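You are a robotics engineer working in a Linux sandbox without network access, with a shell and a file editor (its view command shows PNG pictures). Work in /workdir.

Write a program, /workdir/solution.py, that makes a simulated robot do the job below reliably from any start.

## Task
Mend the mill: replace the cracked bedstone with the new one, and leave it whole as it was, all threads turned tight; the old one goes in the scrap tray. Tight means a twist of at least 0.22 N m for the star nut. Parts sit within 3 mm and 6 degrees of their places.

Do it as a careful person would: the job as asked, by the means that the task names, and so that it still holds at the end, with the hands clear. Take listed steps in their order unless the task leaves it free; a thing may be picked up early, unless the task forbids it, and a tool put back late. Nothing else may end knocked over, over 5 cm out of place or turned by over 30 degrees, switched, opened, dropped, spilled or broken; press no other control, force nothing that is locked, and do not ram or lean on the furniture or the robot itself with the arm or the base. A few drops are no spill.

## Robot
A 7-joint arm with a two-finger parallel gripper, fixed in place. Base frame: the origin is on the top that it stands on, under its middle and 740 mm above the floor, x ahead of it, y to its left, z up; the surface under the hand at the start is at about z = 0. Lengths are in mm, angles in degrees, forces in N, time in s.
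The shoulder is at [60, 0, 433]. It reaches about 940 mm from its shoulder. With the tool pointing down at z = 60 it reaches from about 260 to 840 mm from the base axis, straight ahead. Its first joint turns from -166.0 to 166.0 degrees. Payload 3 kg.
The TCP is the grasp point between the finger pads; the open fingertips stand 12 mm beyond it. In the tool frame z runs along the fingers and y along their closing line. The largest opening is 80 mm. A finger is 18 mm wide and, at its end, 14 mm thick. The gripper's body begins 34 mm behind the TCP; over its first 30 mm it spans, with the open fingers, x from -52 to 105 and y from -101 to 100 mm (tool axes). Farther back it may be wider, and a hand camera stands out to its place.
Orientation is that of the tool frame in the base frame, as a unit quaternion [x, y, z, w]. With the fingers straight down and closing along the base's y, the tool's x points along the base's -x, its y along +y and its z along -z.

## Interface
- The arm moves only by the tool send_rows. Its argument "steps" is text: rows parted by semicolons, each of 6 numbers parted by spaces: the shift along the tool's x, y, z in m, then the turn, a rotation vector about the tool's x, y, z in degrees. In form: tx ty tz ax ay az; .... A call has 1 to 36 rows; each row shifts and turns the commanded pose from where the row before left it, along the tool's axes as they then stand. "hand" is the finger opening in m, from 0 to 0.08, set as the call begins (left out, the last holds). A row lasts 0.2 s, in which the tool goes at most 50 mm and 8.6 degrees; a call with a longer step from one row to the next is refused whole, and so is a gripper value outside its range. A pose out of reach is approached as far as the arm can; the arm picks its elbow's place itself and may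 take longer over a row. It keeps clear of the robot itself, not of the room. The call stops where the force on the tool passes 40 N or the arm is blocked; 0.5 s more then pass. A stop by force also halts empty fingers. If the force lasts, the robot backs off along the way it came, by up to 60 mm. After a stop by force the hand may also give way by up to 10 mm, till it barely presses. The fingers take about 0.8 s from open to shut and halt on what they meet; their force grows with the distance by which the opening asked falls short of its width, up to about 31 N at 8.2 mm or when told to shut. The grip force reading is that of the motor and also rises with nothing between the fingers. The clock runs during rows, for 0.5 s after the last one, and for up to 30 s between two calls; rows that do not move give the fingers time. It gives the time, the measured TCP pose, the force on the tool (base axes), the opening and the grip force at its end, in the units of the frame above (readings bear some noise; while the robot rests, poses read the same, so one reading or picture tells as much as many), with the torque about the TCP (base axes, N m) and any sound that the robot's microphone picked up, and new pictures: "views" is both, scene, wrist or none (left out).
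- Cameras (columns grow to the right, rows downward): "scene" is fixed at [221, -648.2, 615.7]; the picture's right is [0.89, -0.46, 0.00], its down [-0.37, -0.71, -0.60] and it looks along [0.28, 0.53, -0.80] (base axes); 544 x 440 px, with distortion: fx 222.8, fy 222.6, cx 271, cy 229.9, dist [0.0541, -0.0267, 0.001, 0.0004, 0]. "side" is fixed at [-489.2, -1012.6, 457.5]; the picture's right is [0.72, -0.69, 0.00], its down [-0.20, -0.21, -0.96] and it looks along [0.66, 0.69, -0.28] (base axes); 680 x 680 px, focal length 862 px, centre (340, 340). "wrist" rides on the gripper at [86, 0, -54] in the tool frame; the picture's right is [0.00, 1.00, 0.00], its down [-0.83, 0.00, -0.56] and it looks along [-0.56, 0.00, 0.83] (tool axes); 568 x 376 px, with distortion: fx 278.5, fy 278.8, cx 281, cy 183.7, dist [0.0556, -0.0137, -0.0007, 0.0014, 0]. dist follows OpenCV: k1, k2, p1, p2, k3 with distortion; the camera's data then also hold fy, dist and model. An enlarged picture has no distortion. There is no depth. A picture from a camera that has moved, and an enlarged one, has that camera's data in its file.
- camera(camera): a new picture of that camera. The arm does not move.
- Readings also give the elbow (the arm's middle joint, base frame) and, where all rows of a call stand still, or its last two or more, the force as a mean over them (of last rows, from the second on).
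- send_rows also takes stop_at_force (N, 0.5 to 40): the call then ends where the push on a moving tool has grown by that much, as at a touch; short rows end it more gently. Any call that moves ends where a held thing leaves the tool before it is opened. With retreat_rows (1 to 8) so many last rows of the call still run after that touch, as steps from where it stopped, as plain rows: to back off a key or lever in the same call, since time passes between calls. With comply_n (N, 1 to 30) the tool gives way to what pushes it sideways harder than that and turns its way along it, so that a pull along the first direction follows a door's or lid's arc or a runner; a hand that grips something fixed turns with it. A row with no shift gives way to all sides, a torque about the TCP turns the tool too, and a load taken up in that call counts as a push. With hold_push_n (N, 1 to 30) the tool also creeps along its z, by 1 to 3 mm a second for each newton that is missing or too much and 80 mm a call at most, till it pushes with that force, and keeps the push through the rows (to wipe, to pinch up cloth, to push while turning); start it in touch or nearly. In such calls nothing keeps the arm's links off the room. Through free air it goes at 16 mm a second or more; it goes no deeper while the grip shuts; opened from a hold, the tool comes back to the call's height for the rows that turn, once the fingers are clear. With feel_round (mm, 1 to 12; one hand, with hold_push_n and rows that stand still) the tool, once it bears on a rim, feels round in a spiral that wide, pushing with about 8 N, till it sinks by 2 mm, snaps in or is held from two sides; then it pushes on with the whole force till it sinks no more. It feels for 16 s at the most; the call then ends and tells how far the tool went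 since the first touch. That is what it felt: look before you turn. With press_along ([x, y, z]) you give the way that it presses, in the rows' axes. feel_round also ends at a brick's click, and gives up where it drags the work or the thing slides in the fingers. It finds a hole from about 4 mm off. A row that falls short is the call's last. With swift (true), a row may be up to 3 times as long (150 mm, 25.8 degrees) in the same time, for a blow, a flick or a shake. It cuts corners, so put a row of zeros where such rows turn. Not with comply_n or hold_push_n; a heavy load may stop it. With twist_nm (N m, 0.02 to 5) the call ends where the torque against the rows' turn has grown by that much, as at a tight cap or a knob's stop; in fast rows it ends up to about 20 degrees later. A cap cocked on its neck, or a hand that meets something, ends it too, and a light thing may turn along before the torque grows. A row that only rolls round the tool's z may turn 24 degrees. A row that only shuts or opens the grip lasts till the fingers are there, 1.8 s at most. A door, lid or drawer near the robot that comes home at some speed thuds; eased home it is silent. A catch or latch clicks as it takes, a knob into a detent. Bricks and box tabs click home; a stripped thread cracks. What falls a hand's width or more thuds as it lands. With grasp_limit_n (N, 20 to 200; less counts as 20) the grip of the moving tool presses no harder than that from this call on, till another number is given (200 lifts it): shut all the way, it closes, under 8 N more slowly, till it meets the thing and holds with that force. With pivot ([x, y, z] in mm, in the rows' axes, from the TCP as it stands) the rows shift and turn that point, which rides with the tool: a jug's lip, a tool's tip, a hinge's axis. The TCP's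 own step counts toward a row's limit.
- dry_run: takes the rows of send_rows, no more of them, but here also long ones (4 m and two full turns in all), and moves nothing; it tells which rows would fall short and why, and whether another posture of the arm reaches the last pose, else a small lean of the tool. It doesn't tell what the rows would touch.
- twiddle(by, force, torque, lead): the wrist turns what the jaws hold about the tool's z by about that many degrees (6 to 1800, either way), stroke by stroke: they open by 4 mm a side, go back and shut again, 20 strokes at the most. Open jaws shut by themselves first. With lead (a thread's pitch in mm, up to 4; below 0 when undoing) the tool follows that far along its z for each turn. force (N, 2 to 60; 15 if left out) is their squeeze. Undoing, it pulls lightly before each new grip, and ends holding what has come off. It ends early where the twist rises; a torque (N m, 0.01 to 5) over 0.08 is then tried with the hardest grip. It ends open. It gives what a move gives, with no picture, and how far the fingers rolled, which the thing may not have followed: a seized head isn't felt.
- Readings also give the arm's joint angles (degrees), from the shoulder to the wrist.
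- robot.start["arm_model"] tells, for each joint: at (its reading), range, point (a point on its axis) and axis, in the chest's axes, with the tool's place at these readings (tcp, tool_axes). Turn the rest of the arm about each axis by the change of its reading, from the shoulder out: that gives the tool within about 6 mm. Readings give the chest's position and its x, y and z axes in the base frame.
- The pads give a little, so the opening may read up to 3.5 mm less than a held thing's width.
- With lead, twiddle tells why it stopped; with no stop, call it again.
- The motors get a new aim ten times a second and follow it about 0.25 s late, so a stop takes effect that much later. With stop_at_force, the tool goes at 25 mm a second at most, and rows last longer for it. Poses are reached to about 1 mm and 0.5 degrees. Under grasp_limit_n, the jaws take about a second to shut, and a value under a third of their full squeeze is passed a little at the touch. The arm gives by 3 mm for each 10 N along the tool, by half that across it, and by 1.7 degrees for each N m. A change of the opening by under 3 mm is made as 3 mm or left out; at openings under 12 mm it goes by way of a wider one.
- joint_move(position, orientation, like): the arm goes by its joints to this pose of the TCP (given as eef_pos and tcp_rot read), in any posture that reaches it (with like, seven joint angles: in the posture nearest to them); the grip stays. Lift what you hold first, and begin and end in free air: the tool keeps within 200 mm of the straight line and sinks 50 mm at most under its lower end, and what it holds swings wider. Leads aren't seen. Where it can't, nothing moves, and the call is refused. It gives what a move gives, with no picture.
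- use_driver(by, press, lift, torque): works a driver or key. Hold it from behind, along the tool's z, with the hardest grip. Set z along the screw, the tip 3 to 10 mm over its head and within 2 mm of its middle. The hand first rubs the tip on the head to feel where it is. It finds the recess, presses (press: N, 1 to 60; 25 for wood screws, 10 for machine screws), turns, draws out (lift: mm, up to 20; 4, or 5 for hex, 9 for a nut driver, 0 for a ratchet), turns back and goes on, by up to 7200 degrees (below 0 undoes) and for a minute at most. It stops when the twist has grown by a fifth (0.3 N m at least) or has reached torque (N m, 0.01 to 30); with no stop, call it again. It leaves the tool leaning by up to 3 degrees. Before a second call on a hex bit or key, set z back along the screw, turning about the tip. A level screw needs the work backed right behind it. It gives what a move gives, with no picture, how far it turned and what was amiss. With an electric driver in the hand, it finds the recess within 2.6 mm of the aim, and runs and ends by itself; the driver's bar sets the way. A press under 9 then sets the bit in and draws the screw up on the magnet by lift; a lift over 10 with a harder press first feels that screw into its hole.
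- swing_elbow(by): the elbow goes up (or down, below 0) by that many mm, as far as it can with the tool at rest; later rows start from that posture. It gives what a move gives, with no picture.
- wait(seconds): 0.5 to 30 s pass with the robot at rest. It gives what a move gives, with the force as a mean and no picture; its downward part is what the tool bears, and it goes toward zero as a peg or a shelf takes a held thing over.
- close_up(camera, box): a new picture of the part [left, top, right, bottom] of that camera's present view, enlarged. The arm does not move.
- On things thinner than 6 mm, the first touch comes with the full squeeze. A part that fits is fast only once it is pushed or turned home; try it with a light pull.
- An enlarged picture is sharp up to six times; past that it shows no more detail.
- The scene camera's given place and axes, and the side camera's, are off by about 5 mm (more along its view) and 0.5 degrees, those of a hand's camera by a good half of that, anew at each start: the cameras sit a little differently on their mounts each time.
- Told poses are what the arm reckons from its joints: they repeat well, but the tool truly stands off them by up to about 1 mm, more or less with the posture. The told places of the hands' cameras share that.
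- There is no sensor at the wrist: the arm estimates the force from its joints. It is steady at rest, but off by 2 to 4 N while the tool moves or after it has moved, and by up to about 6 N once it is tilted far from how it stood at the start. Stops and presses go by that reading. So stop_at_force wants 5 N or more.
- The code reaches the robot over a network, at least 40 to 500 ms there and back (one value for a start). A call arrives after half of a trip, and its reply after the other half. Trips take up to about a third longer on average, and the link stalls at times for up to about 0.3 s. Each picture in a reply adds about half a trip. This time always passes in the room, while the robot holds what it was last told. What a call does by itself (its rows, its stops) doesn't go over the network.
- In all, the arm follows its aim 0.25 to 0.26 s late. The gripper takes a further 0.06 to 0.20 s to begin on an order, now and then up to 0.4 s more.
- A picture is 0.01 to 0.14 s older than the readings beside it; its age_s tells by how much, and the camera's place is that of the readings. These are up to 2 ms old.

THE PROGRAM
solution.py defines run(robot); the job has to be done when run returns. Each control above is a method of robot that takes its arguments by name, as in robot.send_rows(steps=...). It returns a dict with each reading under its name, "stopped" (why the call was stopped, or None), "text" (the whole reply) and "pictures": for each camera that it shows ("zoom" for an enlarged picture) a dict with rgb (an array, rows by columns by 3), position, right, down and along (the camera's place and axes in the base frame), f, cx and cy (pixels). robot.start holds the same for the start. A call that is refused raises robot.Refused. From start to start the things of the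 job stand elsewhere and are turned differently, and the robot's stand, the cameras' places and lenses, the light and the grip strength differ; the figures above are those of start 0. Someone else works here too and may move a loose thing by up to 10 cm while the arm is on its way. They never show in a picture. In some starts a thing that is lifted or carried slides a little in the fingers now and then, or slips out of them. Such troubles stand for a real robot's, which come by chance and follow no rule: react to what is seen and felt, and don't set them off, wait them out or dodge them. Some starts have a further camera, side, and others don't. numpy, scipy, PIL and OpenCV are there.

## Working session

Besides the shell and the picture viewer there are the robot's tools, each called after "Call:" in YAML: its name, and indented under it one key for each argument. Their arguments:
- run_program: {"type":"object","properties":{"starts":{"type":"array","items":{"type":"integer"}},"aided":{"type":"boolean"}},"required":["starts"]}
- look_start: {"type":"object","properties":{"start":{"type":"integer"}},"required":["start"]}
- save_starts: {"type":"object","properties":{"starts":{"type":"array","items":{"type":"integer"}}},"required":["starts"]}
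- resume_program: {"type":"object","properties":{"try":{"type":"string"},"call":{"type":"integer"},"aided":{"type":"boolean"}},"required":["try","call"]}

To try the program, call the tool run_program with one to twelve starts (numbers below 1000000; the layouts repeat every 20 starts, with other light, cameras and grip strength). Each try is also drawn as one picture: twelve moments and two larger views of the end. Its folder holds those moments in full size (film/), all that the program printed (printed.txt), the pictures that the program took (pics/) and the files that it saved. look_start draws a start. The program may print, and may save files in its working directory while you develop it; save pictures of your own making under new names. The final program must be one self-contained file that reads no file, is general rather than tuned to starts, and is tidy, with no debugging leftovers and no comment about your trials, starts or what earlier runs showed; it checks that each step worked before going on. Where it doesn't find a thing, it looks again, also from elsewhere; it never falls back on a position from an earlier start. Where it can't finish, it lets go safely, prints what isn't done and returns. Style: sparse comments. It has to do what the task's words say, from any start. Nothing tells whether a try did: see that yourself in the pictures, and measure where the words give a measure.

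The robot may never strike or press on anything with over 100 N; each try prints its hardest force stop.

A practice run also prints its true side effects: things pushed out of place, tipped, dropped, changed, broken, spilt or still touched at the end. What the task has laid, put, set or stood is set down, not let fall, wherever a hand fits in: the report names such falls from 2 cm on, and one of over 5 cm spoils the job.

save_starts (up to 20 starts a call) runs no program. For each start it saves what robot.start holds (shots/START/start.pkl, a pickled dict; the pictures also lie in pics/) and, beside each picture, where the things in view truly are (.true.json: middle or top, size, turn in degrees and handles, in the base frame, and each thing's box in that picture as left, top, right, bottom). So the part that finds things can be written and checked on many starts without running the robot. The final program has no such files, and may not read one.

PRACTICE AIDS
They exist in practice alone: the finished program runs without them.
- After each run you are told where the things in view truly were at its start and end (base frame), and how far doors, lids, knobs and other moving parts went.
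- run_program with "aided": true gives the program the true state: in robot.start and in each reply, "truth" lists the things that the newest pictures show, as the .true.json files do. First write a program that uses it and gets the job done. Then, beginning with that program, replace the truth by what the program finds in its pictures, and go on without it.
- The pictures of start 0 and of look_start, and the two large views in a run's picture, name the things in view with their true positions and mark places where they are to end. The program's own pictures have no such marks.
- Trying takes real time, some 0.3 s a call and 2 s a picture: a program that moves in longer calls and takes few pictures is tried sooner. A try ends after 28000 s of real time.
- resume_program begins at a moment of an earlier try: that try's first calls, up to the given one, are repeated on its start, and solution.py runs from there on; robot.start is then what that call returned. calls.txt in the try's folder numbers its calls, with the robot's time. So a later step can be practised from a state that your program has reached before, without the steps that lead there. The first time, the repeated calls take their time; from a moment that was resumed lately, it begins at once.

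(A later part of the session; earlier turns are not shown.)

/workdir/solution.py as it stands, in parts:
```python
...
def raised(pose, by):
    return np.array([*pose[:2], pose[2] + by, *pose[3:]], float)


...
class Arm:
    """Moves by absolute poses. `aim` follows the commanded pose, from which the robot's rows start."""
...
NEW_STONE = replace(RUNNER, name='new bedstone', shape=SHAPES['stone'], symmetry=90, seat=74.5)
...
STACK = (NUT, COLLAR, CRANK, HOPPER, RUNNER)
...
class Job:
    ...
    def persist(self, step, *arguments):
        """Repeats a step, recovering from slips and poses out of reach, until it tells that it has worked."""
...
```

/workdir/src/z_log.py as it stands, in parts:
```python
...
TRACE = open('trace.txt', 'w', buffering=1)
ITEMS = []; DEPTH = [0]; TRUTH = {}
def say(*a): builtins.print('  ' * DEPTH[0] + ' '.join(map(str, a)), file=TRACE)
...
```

```bash
cd /workdir; sed -n 430,840p src/d_job.py
```

```text
    def approach(self, part):
        """Brings the open fingers round a part. False if it is not where it was or something is in the way."""
        arm = self.arm
        pose = self.reachable(self.grips(part))
        if self.mounted(self.places[part]):
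            self.travel(at_height(pose, HOVER), hand=part.opening / 1000)
            self.go(raised(pose, 30), within=1.5)
            return arm.lower(pose) < 3.5
        cramped = room(pose, part.opening, self.obstacles(but=(part, TRAY))) < 12
        self.travel(at_height(pose, HOVER) if cramped else raised(pose, 90), hand=part.opening / 1000, within=1.5)
        if arm.lower(raised(pose, 35)) < 3.5:
            if not self.confirm(part, self.look()):
                return False
            alike = [grip for grip in self.all_grips(part) if grip[4] == pose[4]]
            pose = min(alike, key=lambda grip: abs(wrap(grip[3] - arm.aim[3])))
            pose[3] = arm.aim[3] + wrap(pose[3] - arm.aim[3])
            self.go(raised(pose, 30))
            if arm.lower(pose) < 3.5:
                return True
        self.shunned.append(self.chosen)
        return False

    def grasp(self, part):
        arm, place = self.arm, self.places[part]
        offset = arm.rotation.inv().apply(place[:3] - arm.position) * [1, 0, 1]
        tumbled = place[4] > 45
        tilt = -place[4] if on_side(place) and arm.aim[4] < -20 else place[4]
        twist = place[5] + (place[3] - arm.aim[3]) * (-1 if place[4] == 180 else 1)
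        self.hold = Hold(part, offset, arm.aim[4] - tilt, 30.0 * tumbled if part is NUT else twist, tumbled)
        arm.jaws(0)
        self.check_grip()
        expected = np.array([*offset[::2], self.hold.lean, self.hold.twist])
        sight = None if self.mounted(place) else self.see_in_hand(3)
        trusted = sight is not None and np.all(np.abs(sight - expected)[:3] < 4)
        self.first_sight = self.hold, sight if trusted else expected

    def lift_off(self):
        arm = self.arm
        clear = SPINDLE_TOP + 22 + self.hold.part.depth if self.mounted(arm.position) else arm.aim[2] + 60
        if arm.aim[2] < clear - 12:
            arm.move(raised(arm.aim, 12), stop_at_force=20)
            self.check_grip()
            self.go(at_height(arm.aim, clear), step=15)

    def pick(self, part):
        if self.hold:
            return
        if self.mounted(self.places[part]):
            self.locate(part)
        for _ in range(6):
            if self.approach(part):
                self.grasp(part)
                if self.arm.gap < part.width + (5 if part is NUT else 2):
                    self.lift_off()
                    return
                # The fingers have caught something else as well.
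                self.hold = None
                self.shunned.append(self.chosen)
                self.arm.jaws(part.opening)
            self.go(raised(self.arm.aim, 60))
            self.locate(part)
        raise Trouble(f'the fingers do not get round the {part.name}')

    def release(self):
        part, pose = self.hold.part, self.hold.pose(self.arm)
        self.places[part] = np.array([*pose[:3], pose[3] + pose[5], 0, 0])
        self.hold = None
        self.arm.jaws(part.opening)
        return part

    def set_down(self, pose, floor=0.0):
        """Lowers the held part till it touches and lets go. False, still holding it, if it meets something too early."""
        arm = self.arm
        self.travel(raised(pose, 90))
        planned = self.hold.pose(arm)
        self.update_hold()
        pose = self.hold.hand(planned - [0, 0, 90, 0, 0, 0], pose[3], planned[4])
        self.go(raised(pose, 85))
        left = arm.lower(pose, beyond=12, force=6)
        self.check_grip()
        if left > 8:
            self.go(raised(pose, 90))
            return False
        part = self.release()
        self.places[part][[2, 4]] = part.rest + floor, part.rest_tilt
        self.go(raised(arm.aim, 40), step=20)
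        self.go(raised(arm.aim, 60))
        if not self.confirm(part, self.look()):
            self.find(part)
        return True

    def needed_later(self, part):
        """The hand poses to which a parked part has to leave room."""
        poses = [self.usual_grip(NEW_STONE)]
        if part is not NEW_STONE and not self.mounted(self.places[NEW_STONE]):
            poses += self.grips(NEW_STONE)[:1]
        if part is not RUNNER and self.mounted(self.places[RUNNER]) and self.mounted(self.places[OLD_STONE]):
            poses += islice(self.parking_spots(Hold(RUNNER, np.zeros(3), RUNNER.lean, 0.0)), 1)
        return poses

    def parking_spots(self, hold, next_lean=None):
        """Hand poses that set a held part on free table: near the mill, far from the edge and not beyond the tray."""
        part, later = hold.part, self.needed_later(hold.part)
        nearest, next_height = (340, part.rest) if next_lean is None else (470, 20)
        next_lean = part.lean + part.rest_tilt if next_lean is None else next_lean
        spared = [(*self.places[TRAY][:2], 110, 20), *((*pose[:2], 50, 20) for pose in later)]
        discs = np.r_[self.obstacles(but=(part,)), spared]
        spots = lattice(range(-160, 391, 30), range(-340, 51, 30), range(-180, 180, 45))
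        origins = placed(self.mill, spots * [1, 1, 0]) + part.rest * UP
        to_edge = np.linalg.norm(origins[:, None, :2] - discs[discs[:, 3] < 0, :2], axis=2).min(1, initial=220)
        ways = np.linspace(self.mill[:2], origins[:, :2], 12)
        over_tray = np.linalg.norm(ways - self.places[TRAY][:2], axis=2).min(0) < 110
        cramped = np.maximum(nearest - np.linalg.norm(origins[:, :2] - FIRST_AXIS, axis=1), 0)
        effort = np.hypot(spots[:, 0], spots[:, 1]) + np.abs(wrap(spots[:, 2] + 45))
        order = np.argsort(effort / 60 - to_edge / 20 + 5 * over_tray + cramped / 10)
        for needed, choosy in ((20, True), (6, True), (3, False)):
            for origin, turn, margin in zip(origins[order], spots[order, 2], to_edge[order]):
                if margin < 60 + 3 * needed or not 340 < radius(origin) < (700 if choosy else 760):
                    continue
                yaw = easy_yaw(origin, self.mill[3] + turn)
                own = np.array(footprint(part, np.r_[origin, yaw + hold.twist, 0]))
                space = (np.linalg.norm(own[:, None, :2] - discs[:, :2], axis=2) - own[:, 2:3] - discs[:, 2]).min()
                if space < needed + 10:
                    continue
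                poses = hold.hand(origin, yaw, part.rest_tilt), np.array([*origin[:2], next_height, yaw, next_lean])
                if choosy and (any(map(awkward, poses)) or any(room(pose, 80, own) < needed for pose in later)):
                    continue
                if all(room(pose, part.opening, discs) > needed for pose in poses):
                    yield poses[0]

    def stand_up(self):
        """Tips a tumbled part up by quarter turns of the hand, setting it down after each.
        An upright hand only brings it to more room."""
        arm, part = self.arm, self.hold.part
        lean = arm.aim[4]
        first, last = (LEAN_DOWN, LEAN_UP) if lean < -20 else (LEAN_UP, LEAN_DOWN if lean > 20 else 0)
        spots = self.parking_spots(Hold(part, np.zeros(3), last - part.rest_tilt, 0.0), first)
        pose = self.reachable(spot for spot in spots if self.reaches(np.r_[spot[:4], first]))
        self.travel(raised(pose, 70))
        if lean > 20 and lean - self.hold.lean > 135:
            arm.lower(self.hold.hand(at_height(pose, part.shape.size / 2), pose[3], last - self.hold.lean), beyond=12, force=6)
            self.check_grip()
            self.places[part] = edge = self.hold.pose(arm)
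            regrip = np.array([*placed(edge, part.side_grip * UP), pose[3], first])
            self.hold = None
            arm.jaws(arm.gap + 12)
            for stage, rise in zip(np.linspace(arm.aim, regrip, 5)[1:], (2, 3, 2, 0)):
                self.go(raised(stage, rise))
                arm.lift_elbow()
            self.hold = Hold(part, np.zeros(3), first - edge[4], 0.0, True)
            arm.jaws(0)
            self.go(raised(regrip, 30))
            for stage in np.linspace(arm.aim, raised(pose, 30), 4)[1:]:
                self.go(stage)
                arm.lift_elbow()
        arm.lower(raised(pose, part.side_grip), beyond=part.rest, force=6)
        self.recover()

    def park(self):
        blocked = []
        for _ in range(3):
            spots = self.parking_spots(self.hold)
            pose = self.reachable(spot for spot in spots if all(np.linalg.norm(spot[:2] - other) > 90 for other in blocked))
            if self.set_down(pose):
                return
            blocked.append(pose[:2])
        raise Trouble(f'there is no room for the {self.hold.part.name}')

    def in_tray(self):
        tray = self.places[TRAY]
        return np.abs(turned(tray).inv().apply(self.places[OLD_STONE][:3] - tray[:3])[:2]).max() < 34

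    def put_in_tray(self):
        tray, discs = self.places[TRAY], self.obstacles(but=(TRAY,))
        # Tilting the stone keeps the leaning hand above the tray's walls.
        tilt = -12 if self.hold.lean > 30 else 0
        origin = raised(tray, OLD_STONE.rest + TRAY_FLOOR - tilt / 2)
        poses = [self.hold.hand(origin, easy_yaw(tray, tray[3] + turn), tilt) for turn in range(0, 360, 15)]
        poses.sort(key=lambda p: abs(wrap(p[3] - tray[3] - 45, 90)) / 5 - min(room(p, 80, discs), 25) + 12 * awkward(p))
        if not self.set_down(self.reachable(poses), TRAY_FLOOR):
            self.park()
        if not self.confirm(TRAY, self.look()):
            self.find(TRAY)

    def pass_tip(self, pose):
        """Taps the held part on the spindle's tip, in rings round a pose, till the tip enters its hole."""
        arm, highest = self.arm, 0.0
        for distance, angle in TAPS:
            aim = pose + [*(distance * heading(pose[3] + angle)), 0, 0, 0]
            if highest:
                self.go(raised(arm.aim, 3.5), at_height(aim, arm.aim[2] + 3.5))
            left = arm.lower(aim)
            self.check_grip()
            if left < max(2, highest - 2.5):
                return True
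            highest = max(highest, left)
        return False

    def slide_home(self, pose):
        """Slides the held part down the spindle, feeling for the way where it sticks. True once it is seated."""
        arm, part = self.arm, self.hold.part
        for attempt in range(5):
            left = arm.lower(np.array([*arm.aim[:2], pose[2], *arm.aim[3:]]), beyond=10, force=10)
            self.check_grip()
            if left < 2.8 or part is NUT:
                return True
            if attempt % 2 and left < 14 and part.symmetry > 60:
                arm.press(*(arm.aim + [0, 0, 0, turn, 0] for turn in (5, -5, 0)))
            elif attempt < 4:
                arm.press(feel_round=4)
            self.check_grip()
        return False

    def put_on(self):
        arm, part, yaw = self.arm, self.hold.part, self.mill[3]
        usual = self.usual_grip(part)[3]
        seat, rise = self.at(0, 0, part.seat), SPINDLE_TOP + part.depth - part.seat
        turns = np.arange(0, 360, 180 if self.hold.tumbled else part.symmetry or 45)
        toll = 0 if 0 < part.symmetry < 180 else 60
        turns = sorted(turns, key=lambda turn: abs(wrap(yaw + turn - self.hold.twist - usual)) + toll * (turn != 0))
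        poses = [self.hold.hand(seat, easy_yaw(seat, yaw + turn - self.hold.twist)) for turn in turns]
        discs = self.obstacles(but=(part,), mill=False)
        pose = self.reachable(sorted(poses, key=lambda pose: (room(pose, part.opening, discs) < 0, awkward(pose))))
        yaw = pose[3] + self.hold.twist
        self.travel(raised(pose, rise + 25))
        for _ in range(3):
            self.update_hold()
            pose = self.hold.hand(seat, yaw - self.hold.twist)
            self.go(raised(pose, rise + 8), within=1.2)
            # Fingers low on the crank's sleeve stop at the hopper's rim; sideways ones must back out from under its arm.
            sideways = self.hold.tumbled
            short = 30 if sideways else max(part.seat - 1 - pose[2], 0) * (part is CRANK)
            if self.pass_tip(raised(pose, rise - 4.5)) and self.slide_home(raised(pose, short)):
                self.release()
                self.places[part][:3] = seat
                if sideways:
                    self.go(arm.aim - [*(40 * arm.rotation.apply(UP)), 0, 0], step=4)
                return
            self.lift_off()
        raise Trouble(f'the {part.name} does not go onto the spindle')

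    def recover(self):
        """Opens the hand and looks where the part has got to."""
        part, pose = self.hold.part, self.hold.pose(self.arm)
        self.release()
        self.places[part][2] = part.seat if self.mounted(pose) else part.rest
        self.go(at_height(self.arm.aim, max(self.arm.aim[2], HOVER if self.mounted(pose) else 130)), step=20)
        self.locate(part)

    def persist(self, step, *arguments):
        """Repeats a step, recovering from slips and poses out of reach, until it tells that it has worked."""
        for _ in range(9):
            try:
                if step(*arguments):
                    return
            except Slipped:
                self.recover()
            except OutOfReach:
                self.shunned += [] if self.chosen is None else [self.chosen]
                self.arm.unwind()
        raise Trouble('a step fails again and again')

    # The nut is turned in strokes: open, roll back, shut, roll.
    def stroke(self, yaw, height, way, **options):
        arm = self.arm
        arm.jaws(50)
        self.go([*self.at(0, 0, height), arm.aim[3], 0], [*self.at(0, 0, height), yaw, 0])
        arm.jaws(0)
        if abs(arm.gap - NUT.width) > 6:
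            raise Trouble('the fingers miss the star nut')
        return arm.move([*self.at(0, 0, height + way * PITCH * STROKE / 360), yaw + way * STROKE, 0], **options)

    def see_nut(self):
        nut = self.see_on_spindle(NUT)
        if nut is None:
            raise Trouble('the star nut is not on the spindle')
        return nut

    def reach_nut(self, turn):
        """Brings the open fingers round the seated nut, square to its lobes. Gives the nut's height."""
        nut = self.see_nut()
        yaw = easy_yaw(self.mill, nut[3], 60) + turn
        self.travel([*self.at(0, 0, 200), yaw, 0], hand=0.06, within=1.2)
        if self.arm.lower([*self.at(0, 0, NUT_HOME), yaw, 0]) > 3.5:
            raise Trouble('the fingers do not get round the star nut')
        return nut[2]

    def unscrew(self):
        arm = self.arm
        self.nut_home = self.reach_nut(-STROKE / 2)
        yaw = arm.aim[3]
        for count in range(18):
            height = min(NUT_HOME + count * PITCH * STROKE / 360, NUT.seat)
            self.stroke(yaw, height, 1)
            if height >= NUT.seat:
                self.places[NUT] = np.array([*arm.position, arm.aim[3], 0, 0])
                self.grasp(NUT)
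                free = arm.move(raised(arm.aim, 10), step=2.5, stop_at_force=8)
                self.check_grip()
                if free:
                    self.lift_off()
                    return
                self.hold = None
        raise Trouble('the star nut does not come off')

    def screw_on(self):
        arm = self.arm
        yaw = easy_yaw(self.mill, arm.aim[3], 60) + STROKE / 2
        for count in range(7):
            if not self.stroke(yaw, NUT.seat - count * PITCH * STROKE / 360, -1, twist_nm=0.6):
                break
        for _ in range(4):
            if 'torque asked for' in arm.twiddle(by=720, force=20, lead=PITCH, torque=SNUG):
                break
        arm.jaws(50)
        self.go([*arm.aim[:3], easy_yaw(self.mill, self.mill[3]), 0])
        if abs(self.see_nut()[2] - self.nut_home) > 1.5:
            raise Trouble('the star nut does not go home')
        return True

    def twist_at(self, yaw):
        self.arm.move([*self.arm.aim[:3], yaw, 0], pause=2)
        return self.arm.reply['wrist_torque'][2]

    def tighten(self):
        """Turns the nut by single degrees until the mean twist is well over that of the free wrist."""
        arm = self.arm
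        self.reach_nut(8)
        yaw = arm.aim[3] - 8
        twists = [np.mean([self.twist_at(yaw + turn) for turn in (4, 2, 1, 0)])] * 6
        arm.jaws(0)
        while np.mean(twists[-6:]) - twists[0] < TIGHT and len(twists) < 50:
            twists.append(self.twist_at(arm.aim[3] - 1))
        arm.jaws(50)
        self.go(at_height(arm.aim, HOVER))
        return np.mean(twists[-6:]) - twists[0] >= TIGHT

    # The steps of the job; each tells whether it has worked.
    def take_off(self, part):
        if self.mounted(self.places[part]):
            if part is NUT and not self.hold and self.places[NUT][2] < NUT.seat - 4:
                self.unscrew()
            else:
                self.pick(part)
            self.park()
        return not self.mounted(self.places[part])

    def scrap(self):
        if not self.hold and self.in_tray():
            return True
        self.pick(OLD_STONE)
        if self.hold.tumbled:
            self.stand_up()
            return False
        self.put_in_tray()
        return self.in_tray()

    def refit(self, part):
        self.pick(part)
        tumbled = self.hold.tumbled
        if tumbled and (part is not CRANK or abs(self.arm.aim[4]) < 20):
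            self.stand_up()
            return False
        if part.lean and self.hold.lean < part.lean - 20:
            self.park()
            return False
        self.put_on()
        self.go(at_height(self.arm.aim, HOVER), step=25)
        self.locate(part)
        place = self.places[part]
        askew = wrap(place[3] - self.mill[3], part.symmetry) if part.symmetry > 60 else 0
        return self.mounted(place) and place[2] == part.seat and abs(askew) < 3.5 and not tumbled

    def steps(self):
        return [('looking the mill over', self.survey),
                *((f'taking off the {part.name}', self.take_off, part) for part in STACK),
                ('scrapping the cracked bedstone', self.scrap),
                *((f'fitting the {part.name}', self.refit, part) for part in (NEW_STONE, *STACK[::-1])),
                ('screwing the star nut down', self.screw_on),
                ('tightening the star nut', self.tighten)]

    def let_go(self):
        arm = self.arm
        with suppress(Exception):
            if self.hold:
                self.lift_off()
                self.park()
        with suppress(Exception):
            if self.hold and arm.gap > 10:
                arm.lower(at_height(arm.aim, 15))
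            self.hold = None
            arm.jaws(arm.gap + 20)
            arm.move(at_height(arm.aim, max(arm.aim[2], HOVER + 50)), stop_at_force=20)


def run(robot):
    job = Job(robot)
    steps = job.steps()
    for index, (_, *step) in enumerate(steps):
        try:
            job.persist(*step)
        except Exception as trouble:
            job.let_go()
            print(f'Stopped: {trouble}. Not done: {", ".join(name for name, *_ in steps[index:])}.')
            return
    job.arm.move(raised(job.arm.aim, 80))
    print('The mill is mended.')
```

```bash
cd /workdir; cat src/z_log.py; cat my/exp6.py; cat my/build.sh; sed -n 330,352p runs/050_start413/calls.txt; cat runs/050_start413/pics/395_wrist.json | head -40
```

```text
import pickle, builtins, traceback, sys
TRACE = open('trace.txt', 'w', buffering=1)
ITEMS = []; DEPTH = [0]; TRUTH = {}
def say(*a): builtins.print('  ' * DEPTH[0] + ' '.join(map(str, a)), file=TRACE)
def short(v):
    if isinstance(v, Thing): return v.name
    if isinstance(v, Hold): return f'Hold({short(v.offset)},{v.lean:.1f},{v.twist:.1f})'
    if isinstance(v, Shape): return [k for k, s in SHAPES.items() if s is v][0]
    if isinstance(v, np.ndarray): return str(np.round(v, 1).tolist()).replace(' ', '') if v.size < 8 else '..'
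    if isinstance(v, (tuple, list)): return '(' + ','.join(short(x) for x in v[:7]) + ')'
    if isinstance(v, (float, np.floating)): return f'{v:.2f}'
    return str(v)[:30] if isinstance(v, (str, int, bool, np.bool_, type(None))) else '.'
def traced(cls, name):
    f = getattr(cls, name)
    def g(self, *a, **k):
        say('>', name, *map(short, a)); DEPTH[0] += 1
        try: r = f(self, *a, **k)
        except Exception as e: DEPTH[0] -= 1; say('<!', name, repr(e)); raise
        DEPTH[0] -= 1
        extra = short(self.hold) if name in ('grasp', 'update_hold') else short(self.places.get(a[0])) if name in ('confirm', 'find', 'locate') else short(self.mill) + short(self.mount) if name in ('survey', 'find_mill') else ''
        say('<', name, short(r), extra)
        return r
    setattr(cls, name, g)
for n in 'find_mill calibrate survey find confirm see_on_spindle locate see_in_hand update_hold reachable approach grasp lift_off pick set_down park scrap put_in_tray pass_tip slide_home put_on stand_up recover unscrew screw_on tighten twist_at take_off refit let_go'.split():
    traced(Job, n)
_move, _twiddle, _look, _fit, _search, _elbow, _run = Arm.move, Arm.twiddle, Job.look, fit, search, Arm.lift_elbow, run
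def swing(arm):
    root, _, left = forearm(arm.aim)
    return round(float(np.degrees(np.arccos(min(1, abs(unit(np.cross(unit(root - SHOULDER), arm.reply['elbow'] - SHOULDER)) @ left))))))
def note(arm, what):
    r = arm.reply; snd = [l for l in r['text'].split('\n') if 'heard' in l]
    say(f"{r['clock']:.0f}s {what}", short(arm.aim), 'e', short(arm.position - arm.aim[:3]), 'F', short(np.array(r['wrist_force'])), 'Tz', r['wrist_torque'][2], 'gap', r['finger_gap'], 'sw', swing(arm), (r['stopped'] or '')[:60], *snd)
def move(self, *p, **k):
    r = _move(self, *p, **k); note(self, ','.join(k) or 'move'); return r
def twiddle(self, **k):
    r = _twiddle(self, **k); note(self, 'twiddle ' + str(self.reply.get('fingers rolled'))); return r
def look(self):
    try: return _look(self)
    finally:
        r = self.arm.reply
        if 'wrist' in r.get('pictures', {}):
            p = dict(r['pictures']['wrist']); p['rgb'] = cv2.imencode('.png', np.asarray(p['rgb']))[1]
            TRUTH.clear(); TRUTH.update({t['name']: t for t in r.get('truth') or []})
            ITEMS.append(dict(tag=sys._getframe(1).f_code.co_name, cam='wrist', pic=p, eef=r['eef_pos'], rot=r['tcp_rot'], gap=r['finger_gap'], clock=r['clock'], truth=r.get('truth'), mount=self.mount.copy(), fits=[]))
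            say('PIC', len(ITEMS) - 1)
_closely = Job.look_closely
class Spy:
    def __init__(self, robot): self.robot = robot
    def __getattr__(self, n): return getattr(self.robot, n)
    def close_up(self, **k):
        self.last = self.robot.close_up(**k); return self.last
def closely(self, *a):
    robot = self.robot; self.robot = spy = Spy(robot)
    try: return _closely(self, *a)
    finally:
        self.robot = robot; p = dict(spy.last['pictures']['zoom']); p['rgb'] = cv2.imencode('.png', np.asarray(p['rgb']))[1]
        ITEMS.append({**ITEMS[-1], 'tag': 'zoom', 'pic': p, 'fits': []}); say('PIC', len(ITEMS) - 1, 'zoom')
Job.look_closely = closely
TN = dict(nut=('star nut', 5), collar=('brass collar', 10.5), crank=('mill crank', 0), hopper=('mill hopper', 44), runner=('runner stone', 11), stone=('new bedstone', 11), old=('cracked bedstone', 11), tray=('scrap tray', 0), mill=('mill hopper', 0))
def tell(what, shape, r):
    k = short(shape); t = TRUTH.get(TN[k][0]); err = ''
    if t:
        c = placed(r[0], [37, 0, -16] if k == 'crank' else [0, 0, -TN[k][1]])
        err = f"ERR {short(c - np.array(t.get('centre') or t['top']))} yaw {wrap(r[0][3] + r[0][5] - t['yaw'], 60 if k == 'nut' else 90):.1f} true tilt {t.get('tilt')}"
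    say(what, k, short(r[0]), f'support {r[1]:.2f}', err)
    ITEMS and ITEMS[-1]['fits'].append((k, r[0].copy(), r[1]))
QUIET = [0]
def fit(view, shape, *a):
    r = _fit(view, shape, *a)
    QUIET[0] or tell('FIT', shape, r); return r
def search(view, shape, *a):
    QUIET[0] = 1; r = _search(view, shape, *a); QUIET[0] = 0
    tell('SEARCH', shape, r); return r
Arm.move, Arm.twiddle, Job.look = move, twiddle, look
THINGS = {t.name: t for t in (*STACK, OLD_STONE, NEW_STONE, TRAY)}
SNAPS = []; _persist = Job.persist
def persist(self, step, *a):
    index = [s[1:] for s in self.steps()].index((step, *a))
    SNAPS.append(dict(index=index, clock=self.arm.reply['clock'], mount=self.mount.copy(), mill=self.mill, clutter=list(self.clutter), nut_home=self.nut_home,
                      places={t.name: p.copy() for t, p in self.places.items()}, aim=self.arm.aim.copy(), owed=self.arm.owed))
    pickle.dump(SNAPS, open('snaps.pkl', 'wb'))
    return _persist(self, step, *a)
Job.persist = persist
_let_go = Job.let_go
def let_go(self):
    traceback.print_exc(file=TRACE); _let_go(self)
Job.let_go = let_go
def restore(robot, run, index):
    s = [s for s in pickle.load(open(f'/workdir/runs/{run}/snaps.pkl', 'rb')) if s['index'] == index][0]
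    job = Job(robot); job.mount[:] = s['mount']; job.mill = s['mill']; job.clutter = s['clutter']; job.nut_home = s['nut_home']
    job.places = {THINGS[n]: p for n, p in s['places'].items()}
    job.arm.aim, job.arm.owed = s['aim'], s['owed']
    return job
def run(robot):
    try: _run(robot)
    except Exception: traceback.print_exc(file=TRACE); raise
    finally: pickle.dump(ITEMS, open('log.pkl', 'wb'))

def run(robot):
    clock = robot.start['clock']
    name, index, last = ('042_start252', 10, 10) if clock < 475 else ('042_start257', 8, 8) if clock < 600 else ('042_start254', 10, 10)
    job = restore(robot, name, index); job.arm.resync()
    try:
        if name.endswith('254'):
            job.places[CRANK] = np.array([603.7, 109.2, 11.7, -128.7, 90, -90])
        for _, *step in job.steps()[index:last + 1]:
            job.persist(*step)
        print('step done')
    except Exception as e: traceback.print_exc(file=TRACE); print('FAILED', e)
    finally:
        pickle.dump(ITEMS, open('log.pkl', 'wb'))
#!/bin/sh
cd /workdir
if [ "$1" = dev ]; then cat src/a_arm.py src/b_shapes.py src/c_view.py src/d_job.py src/z_log.py > solution.py
else cat src/a_arm.py src/b_shapes.py src/c_view.py src/d_job.py > solution.py; fi
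python -m py_compile solution.py && wc -l solution.py; python -m pyflakes solution.py 2>/dev/null | head
330 557.1 s send_rows
331 558.2 s send_rows
332 559.8 s send_rows
333 561.2 s send_rows
334 562.9 s send_rows
335 563.7 s send_rows
336 565.1 s send_rows
337 566.6 s send_rows
338 566.7 s dry_run
339 570.3 s send_rows
340 571.1 s send_rows
341 572.0 s send_rows
342 573.1 s send_rows
343 574.1 s send_rows
344 575.0 s send_rows
345 576.8 s send_rows
346 577.5 s send_rows
347 579.6 s send_rows
348 580.9 s send_rows
349 581.9 s send_rows
350 582.7 s send_rows
351 584.5 s send_rows
352 587.5 s send_rows
{"position": [112.2, 262.2, 280.6], "right": [-0.7113, 0.7029, -0.0023], "down": [0.5804, 0.589, 0.5624], "along": [0.3967, 0.3986, -0.8269], "f": 278.5, "cx": 281.0, "cy": 183.7, "fy": 278.8, "dist": [0.0556, -0.0137, -0.0007, 0.0014, 0], "model": "radial", "age_s": 0.049}
```

```bash
cd /workdir; python3 -c "
from PIL import Image
ims=[Image.open(f'runs/050_start413/pics/{n}_wrist.png') for n in ('380','386','395','417')]
W=Image.new('RGB',(568*2,376*2))
for i,im in enumerate(ims): W.paste(im,((i%2)*568,(i//2)*376))
W.save('my/v413.png')"
```

```text
(no output)
```

View /workdir/my/v413.png

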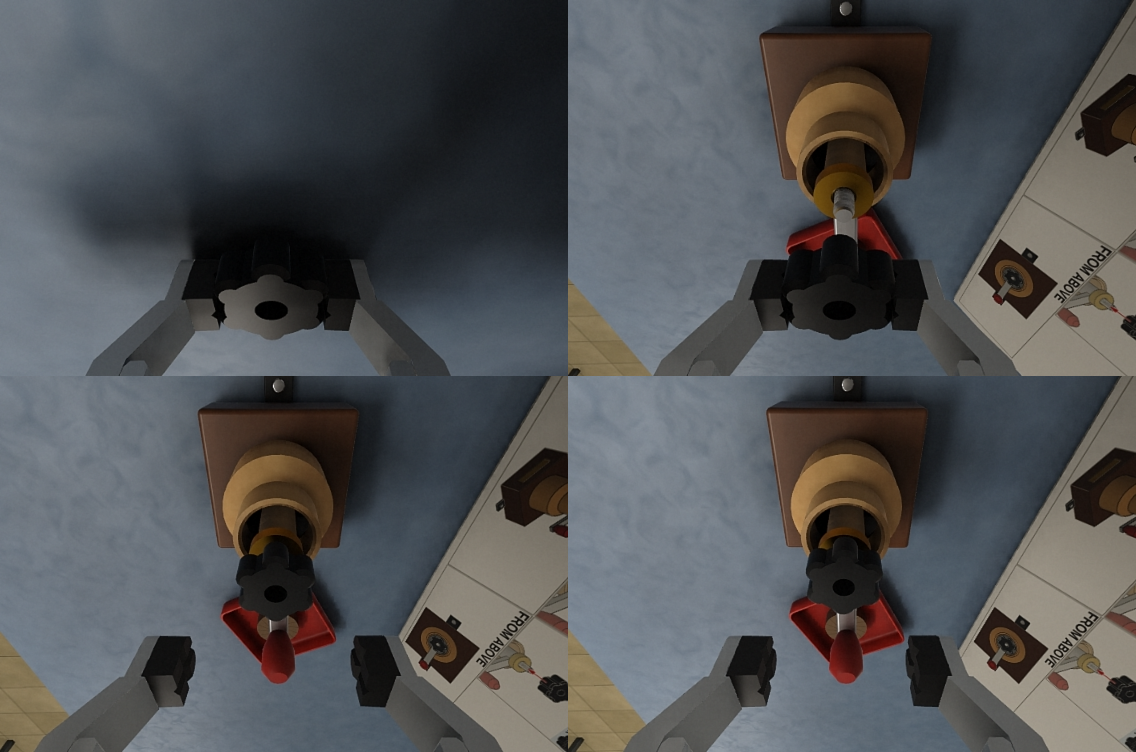

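```bash
cd /workdir; cat > my/exp7.py <<'EOF'

_tw2 = Arm.twiddle
def tw2(self, **k):
    r = _tw2(self, **k); say('TEXT', self.reply['text']); return r
Arm.twiddle = tw2
_mv2 = Arm.move
def mv2(self, *p, **k):
    r = _mv2(self, *p, **k)
    say('   T', self.reply['wrist_torque'], 'J', self.reply['joint angles'])
    if not r: say('TEXT', self.reply['text'])
    return r
Arm.move = mv2
def run(robot):
    job = Job(robot); arm = job.arm
    say(robot.start['text'])
    say([ (t['name'], t.get('centre')) for t in robot.start.get('truth') or []])
    job.mill = np.array([*arm.aim[:2], 0, arm.aim[3], 0, 0])
    for part in (*STACK, NEW_STONE): job.places[part] = raised(job.mill, part.seat)
    job.nut_home = 169.5
    try:
        job.persist(job.screw_on)
        job.persist(job.tighten)
        print('step done')
    except Exception as e: traceback.print_exc(file=TRACE); print('FAILED', e)
    finally:
        pickle.dump(ITEMS, open('log.pkl', 'wb'))
EOF
my/build.sh dev; cat my/exp7.py >> solution.py
```

```text
1474 solution.py
```

Call:
resume_program:
  try: "050_start413"
  call: 350
  aided: true

```text
start 413: the program ran to its end; ended at 718 s after 18 calls; force stops 4, the hardest at 50 N; side effects: none; picture: runs/051_start413/film.png
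truly, at the start (base frame, mm): new bedstone middle [401.0, 296.0, 9.0], turned -160.0 degrees; mill hopper middle [171.0, 324.0, 92.0], turned 45.0 degrees; mill crank middle [197.0, 350.0, 132.0], turned 45.0 degrees; brass collar middle [171.0, 324.0, 150.0], turned 45.0 degrees; star nut middle [171.0, 324.0, 164.0], turned 45.0 degrees; scrap tray top [313.0, 467.0, 4.0], turned -108.0 degrees
truly, at the end (base frame, mm): new bedstone middle [172.0, 324.0, 64.0], turned 135.0 degrees; runner stone middle [172.0, 324.0, 82.0], turned 45.0 degrees; mill hopper middle [171.0, 324.0, 92.0], turned 51.0 degrees; mill crank middle [197.0, 350.0, 131.0], turned 45.0 degrees; brass collar middle [171.0, 323.0, 151.0], turned 45.0 degrees; star nut middle [171.0, 324.0, 166.0], turned -15.0 degrees; cracked bedstone middle [317.0, 467.0, 13.0], turned 101.0 degrees; scrap tray top [313.0, 468.0, 4.0], turned -108.0 degrees; scrap tray middle [313.0, 468.0, 13.0], turned -108.0 degrees; leaflet middle [50.0, 610.0, 133.0], turned 37.0 degrees; peg board middle [-83.0, 169.0, 27.0], turned 45.0 degrees
FAILED the star nut does not go home
```

```bash
cd /workdir; ls runs | tail -3; cat runs/051_start413/trace.txt | cut -c1-600
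```

```text
050_start418
050_start419
051_start413
clock: 582.7
eef_pos: [171.4, 323.4, 225.1]
tcp_rot: [-0.385, 0.923, 0.0, 0.001]
wrist_force: [0.9, 0.7, 0.7]
mean force: [0.93, 0.66, 0.67]
wrist_torque: [-0.24, 0.26, 0.07]
finger_gap: 59.5
finger_force: 0.1
joint angles: [16.1, -15.7, 63.4, 165.1, 33.4, 25.9, 2.6]
elbow: [-7.9, 56.9, 747.1]
joints allow a turn about the tool's z of: [110.0, -230.0]
chest position: [0.1, 0.0, 432.9]
chest axes: [[1.0, 0.0, 0.0], [0.0, 1.0, 0.0], [0.0, 0.0, 1.0]]
stops so far: 1, the hardest at 42 N
[('new bedstone', [172.0, 324.0, 64.0]), ('runner stone', [172.0, 324.0, 82.0]), ('mill hopper', [171.0, 324.0, 92.0]), ('mill crank', [197.0, 350.0, 131.0]), ('brass collar', [171.0, 323.0, 151.0]), ('star nut', [171.0, 324.0, 173.0]), ('cracked bedstone', [317.0, 467.0, 13.0]), ('scrap tray', None), ('scrap tray', [313.0, 468.0, 13.0]), ('leaflet', [50.0, 610.0, 133.0]), ('peg board', [-83.0, 169.0, 27.0])]
> screw_on
  584s pause,hand [171.4,323.4,225.1,45.3,-0.1] e [0.0,0.0,0.0] F [0.9,0.7,0.7] Tz 0.07 gap 50.4 sw 15 
     T [-0.24, 0.26, 0.07] J [16.1, -15.7, 63.4, 165.1, 33.4, 25.9, 2.6]
  588s move [171.4,323.4,178.5,225.3,0.0] e [-0.2,0.1,-0.4] F [0.2,-0.4,1.3] Tz 0.07 gap 50.4 sw 31 
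     T [-0.06, -0.06, 0.07] J [-20.5, 27.5, 75.7, 160.1, -66.6, 29.0, -108.7]
  589s pause,hand [171.4,323.4,178.5,225.3,0.0] e [-0.2,0.2,-0.3] F [0.6,-0.7,1.4] Tz 0.03 gap 35.3 sw 31 
     T [-0.03, -0.06, 0.03] J [-20.4, 27.4, 75.6, 160.1, -66.5, 29.0, -108.5]
  592s twist_nm [171.4,323.4,177.5,-14.7,0.0] e [0.4,0.4,-0.1] F [-0.8,-0.7,11.4] Tz -0.02 gap 35.3 sw 4 
     T [-0.15, 0.37, -0.02] J [24.7, 4.1, 42.3, 165.6, -14.5, 11.5, 96.4]
  594s pause,hand [171.4,323.4,177.5,-14.7,0.0] e [0.4,0.4,-0.1] F [0.6,-0.2,1.3] Tz 0.05 gap 50.4 sw 4 
     T [-0.18, 0.06, 0.05] J [24.7, 4.1, 42.4, 165.5, -14.2, 11.7, 96.4]
  597s move [171.4,323.4,177.5,225.3,0.0] e [-0.6,0.3,-0.7] F [-0.3,0.3,1.6] Tz 0.06 gap 50.4 sw 32 
     T [-0.08, 0.18, 0.06] J [-20.3, 28.5, 75.4, 159.9, -67.9, 29.8, -107.7]
  599s pause,hand [171.4,323.4,177.5,225.3,0.0] e [-0.4,0.2,-0.7] F [-0.4,0.8,1.2] Tz 0.08 gap 35.7 sw 32 
     T [-0.06, 0.13, 0.08] J [-20.3, 28.3, 75.4, 159.9, -67.8, 29.8, -107.5]
  601s twist_nm [171.6,324.2,176.3,68.8,-0.5] e [0.0,0.0,0.0] F [-9.1,-10.1,34.3] Tz -0.06 gap 35.7 sw 8 stopped in row 9: the force on the tool passed its limit at 
     T [-0.24, -0.28, -0.06] J [7.2, 7.1, 56.2, 164.7, -28.5, 12.3, 22.2]
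  TEXT clock: 601.4
eef_pos: [171.6, 324.2, 176.3]
tcp_rot: [-0.565, 0.825, 0.003, 0.003]
wrist_force: [-9.1, -10.1, 34.3]
wrist_torque: [-0.24, -0.28, -0.06]
finger_gap: 35.7
finger_force: 40.6
joint angles: [7.2, 7.1, 56.2, 164.7, -28.5, 12.3, 22.2]
elbow: [136.0, 78.9, 741.0]
joints allow a turn about the tool's z of: [110.0, -260.0]
chest position: [-0.0, -0.2, 432.9]
chest axes: [[1.0, 0.0, 0.0001], [0.0, 1.0, 0.0006], [-0.0001, -0.0006, 1.0]]
stops so far: 2, the hardest at 50 N
stopped in row 9: the force on the tool passed its limit at 50 N (the readings are from after the stop); the commanded pose is now the measured one
  603s twiddle 0.0 [171.5,324.1,176.3,67.2,-0.8] e [0.0,0.0,0.0] F [-4.3,-7.6,20.5] Tz 0.09 gap 35.7 sw 8 the force on the tool passed its limit at 41 N (the readings
  TEXT clock: 603.1
eef_pos: [171.5, 324.1, 176.3]
tcp_rot: [-0.553, 0.833, 0.005, 0.005]
wrist_force: [-4.3, -7.6, 20.5]
wrist_torque: [-0.01, 0.08, 0.09]
finger_gap: 35.7
finger_force: 20.8
joint angles: [7.7, 6.9, 55.7, 164.9, -28.4, 11.8, 23.8]
elbow: [133.9, 79.0, 741.1]
chest position: [-0.0, -0.1, 432.9]
chest axes: [[1.0, 0.0, 0.0001], [0.0, 1.0, 0.0002], [-0.0001, -0.0002, 1.0]]
stops so far: 3, the hardest at 50 N
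stopped: the force on the tool passed its limit at 41 N (the readings are from after the stop); the commanded pose is now the measured one
fingers rolled: 0.0
strokes: 0
  607s twiddle 21.0 [170.8,323.2,179.8,46.2,-0.7] e [0.0,0.0,0.0] F [-6.1,-3.8,14.6] Tz 0.01 gap 35.7 sw 5 the force on the tool passed its limit at 47 N (the readings
  TEXT clock: 606.6
eef_pos: [170.8, 323.2, 179.8]
tcp_rot: [-0.392, 0.92, 0.006, 0.004]
wrist_force: [-6.1, -3.8, 14.6]
wrist_torque: [-0.02, 0.34, 0.01]
finger_gap: 35.7
finger_force: 20.3
joint angles: [9.4, 4.5, 56.5, 166.0, -18.3, 11.3, 37.7]
elbow: [118.1, 79.1, 744.1]
chest position: [0.1, -0.1, 432.9]
chest axes: [[1.0, 0.0, 0.0], [0.0, 1.0, 0.0002], [0.0, -0.0002, 1.0]]
stops so far: 4, the hardest at 50 N
stopped: the force on the tool passed its limit at 47 N (the readings are from after the stop); the commanded pose is now the measured one
fingers rolled: 21.0
strokes: 1
  658s twiddle 720.0 [172.3,324.8,175.5,45.5,-0.7] e [0.0,0.0,0.0] F [-0.5,-0.4,2.0] Tz 0.11 gap 54.6 sw 5 
  TEXT clock: 657.7
eef_pos: [172.3, 324.8, 175.5]
tcp_rot: [-0.387, 0.922, 0.001, 0.006]
wrist_force: [-0.5, -0.4, 2.0]
mean force: [-0.47, -1.09, 3.88]
wrist_torque: [-0.06, 0.06, 0.11]
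finger_gap: 54.6
finger_force: 0.1
joint angles: [24.6, 5.0, 41.3, 165.3, -20.0, 11.0, 39.8]
elbow: [117.9, 87.1, 742.0]
chest position: [0.1, 0.0, 432.9]
chest axes: [[1.0, 0.0, 0.0], [0.0, 1.0, 0.0], [0.0, 0.0, 1.0]]
stops so far: 4, the hardest at 50 N
fingers rolled: 720.0
strokes: 5
  711s twiddle 720.0 [170.7,321.8,179.2,45.2,-1.2] e [0.0,0.0,0.0] F [0.3,0.7,1.7] Tz 0.08 gap 54.6 sw 3 
  TEXT clock: 710.9
eef_pos: [170.7, 321.8, 179.2]
tcp_rot: [-0.384, 0.923, 0.001, 0.011]
wrist_force: [0.3, 0.7, 1.7]
mean force: [-0.39, 0.57, 1.93]
wrist_torque: [-0.25, 0.15, 0.08]
finger_gap: 54.6
finger_force: 0.0
joint angles: [25.9, 3.1, 41.4, 166.4, -15.5, 10.7, 37.3]
elbow: [107.0, 84.0, 745.1]
chest position: [0.1, 0.0, 432.9]
chest axes: [[1.0, 0.0, 0.0], [0.0, 1.0, 0.0], [0.0, 0.0, 1.0]]
stops so far: 4, the hardest at 50 N
fingers rolled: 720.0
strokes: 5
  712s pause,hand [170.7,321.8,179.2,45.2,-1.2] e [0.0,0.0,0.0] F [0.4,0.7,1.7] Tz 0.09 gap 49.7 sw 3 
     T [-0.24, 0.16, 0.09] J [25.9, 3.1, 41.4, 166.4, -15.5, 10.7, 37.3]
  713s move [170.7,321.8,179.2,45.3,0.0] e [0.2,0.3,-0.1] F [1.1,-0.5,1.3] Tz 0.11 gap 49.7 sw 3 
     T [-0.16, 0.26, 0.11] J [24.9, 3.2, 43.1, 166.0, -11.3, 11.9, 33.3]
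  > see_on_spindle star nut
    715s step [171.4,323.4,225.0,45.3,0.0] e [-0.2,0.5,-0.2] F [1.1,0.0,0.8] Tz 0.16 gap 49.7 sw 8 
       T [-0.17, 0.15, 0.16] J [32.6, -10.9, 43.6, 166.1, 19.1, 23.0, 12.3]
    716s views [171.4,323.4,225.0,45.3,0.0] e [-0.2,0.4,-0.3] F [1.2,0.1,0.8] Tz 0.18 gap 49.7 sw 8 
       T [-0.18, 0.15, 0.18] J [32.6, -10.9, 43.6, 166.1, 19.1, 23.0, 12.3]
    PIC 0
    FIT nut [171.2,323.1,167.1,55.9,0.0,0.0] support 0.30 ERR [0.2,-0.9,-3.9] yaw 10.9 true tilt 0
    717s step [171.4,323.4,225.0,5.3,0.0] e [0.1,0.2,-0.3] F [-0.2,-1.0,1.3] Tz 0.14 gap 49.7 sw 10 
       T [-0.05, 0.03, 0.14] J [26.4, -12.1, 50.7, 165.8, 23.0, 23.7, 50.2]
    718s views [171.4,323.4,225.0,5.3,0.0] e [-0.1,0.3,-0.4] F [-0.2,-0.7,1.1] Tz 0.09 gap 49.7 sw 10 
       T [-0.07, -0.03, 0.09] J [26.6, -12.0, 50.6, 165.8, 23.0, 23.7, 49.8]
    PIC 1
    FIT nut [171.8,321.2,167.3,47.7,0.0,0.0] support 0.73 ERR [0.8,-2.8,-3.7] yaw 2.7 true tilt 0
  < see_on_spindle [171.8,321.2,167.3,47.7,0.0,0.0] 
<! screw_on Trouble('the star nut does not go home')
Traceback (most recent call last):
  File "solution.py", line 1495, in run
    job.persist(job.screw_on)
    ~~~~~~~~~~~^^^^^^^^^^^^^^
  File "solution.py", line 1459, in persist
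    return _persist(self, step, *a)
  File "solution.py", line 1222, in persist
    if step(*arguments):
       ~~~~^^^^^^^^^^^^
  File "solution.py", line 1394, in g
    try: r = f(self, *a, **k)
             ~^^^^^^^^^^^^^^^
  File "solution.py", line 1286, in screw_on
    raise Trouble('the star nut does not go home')
<run_path>.Trouble: the star nut does not go home
```

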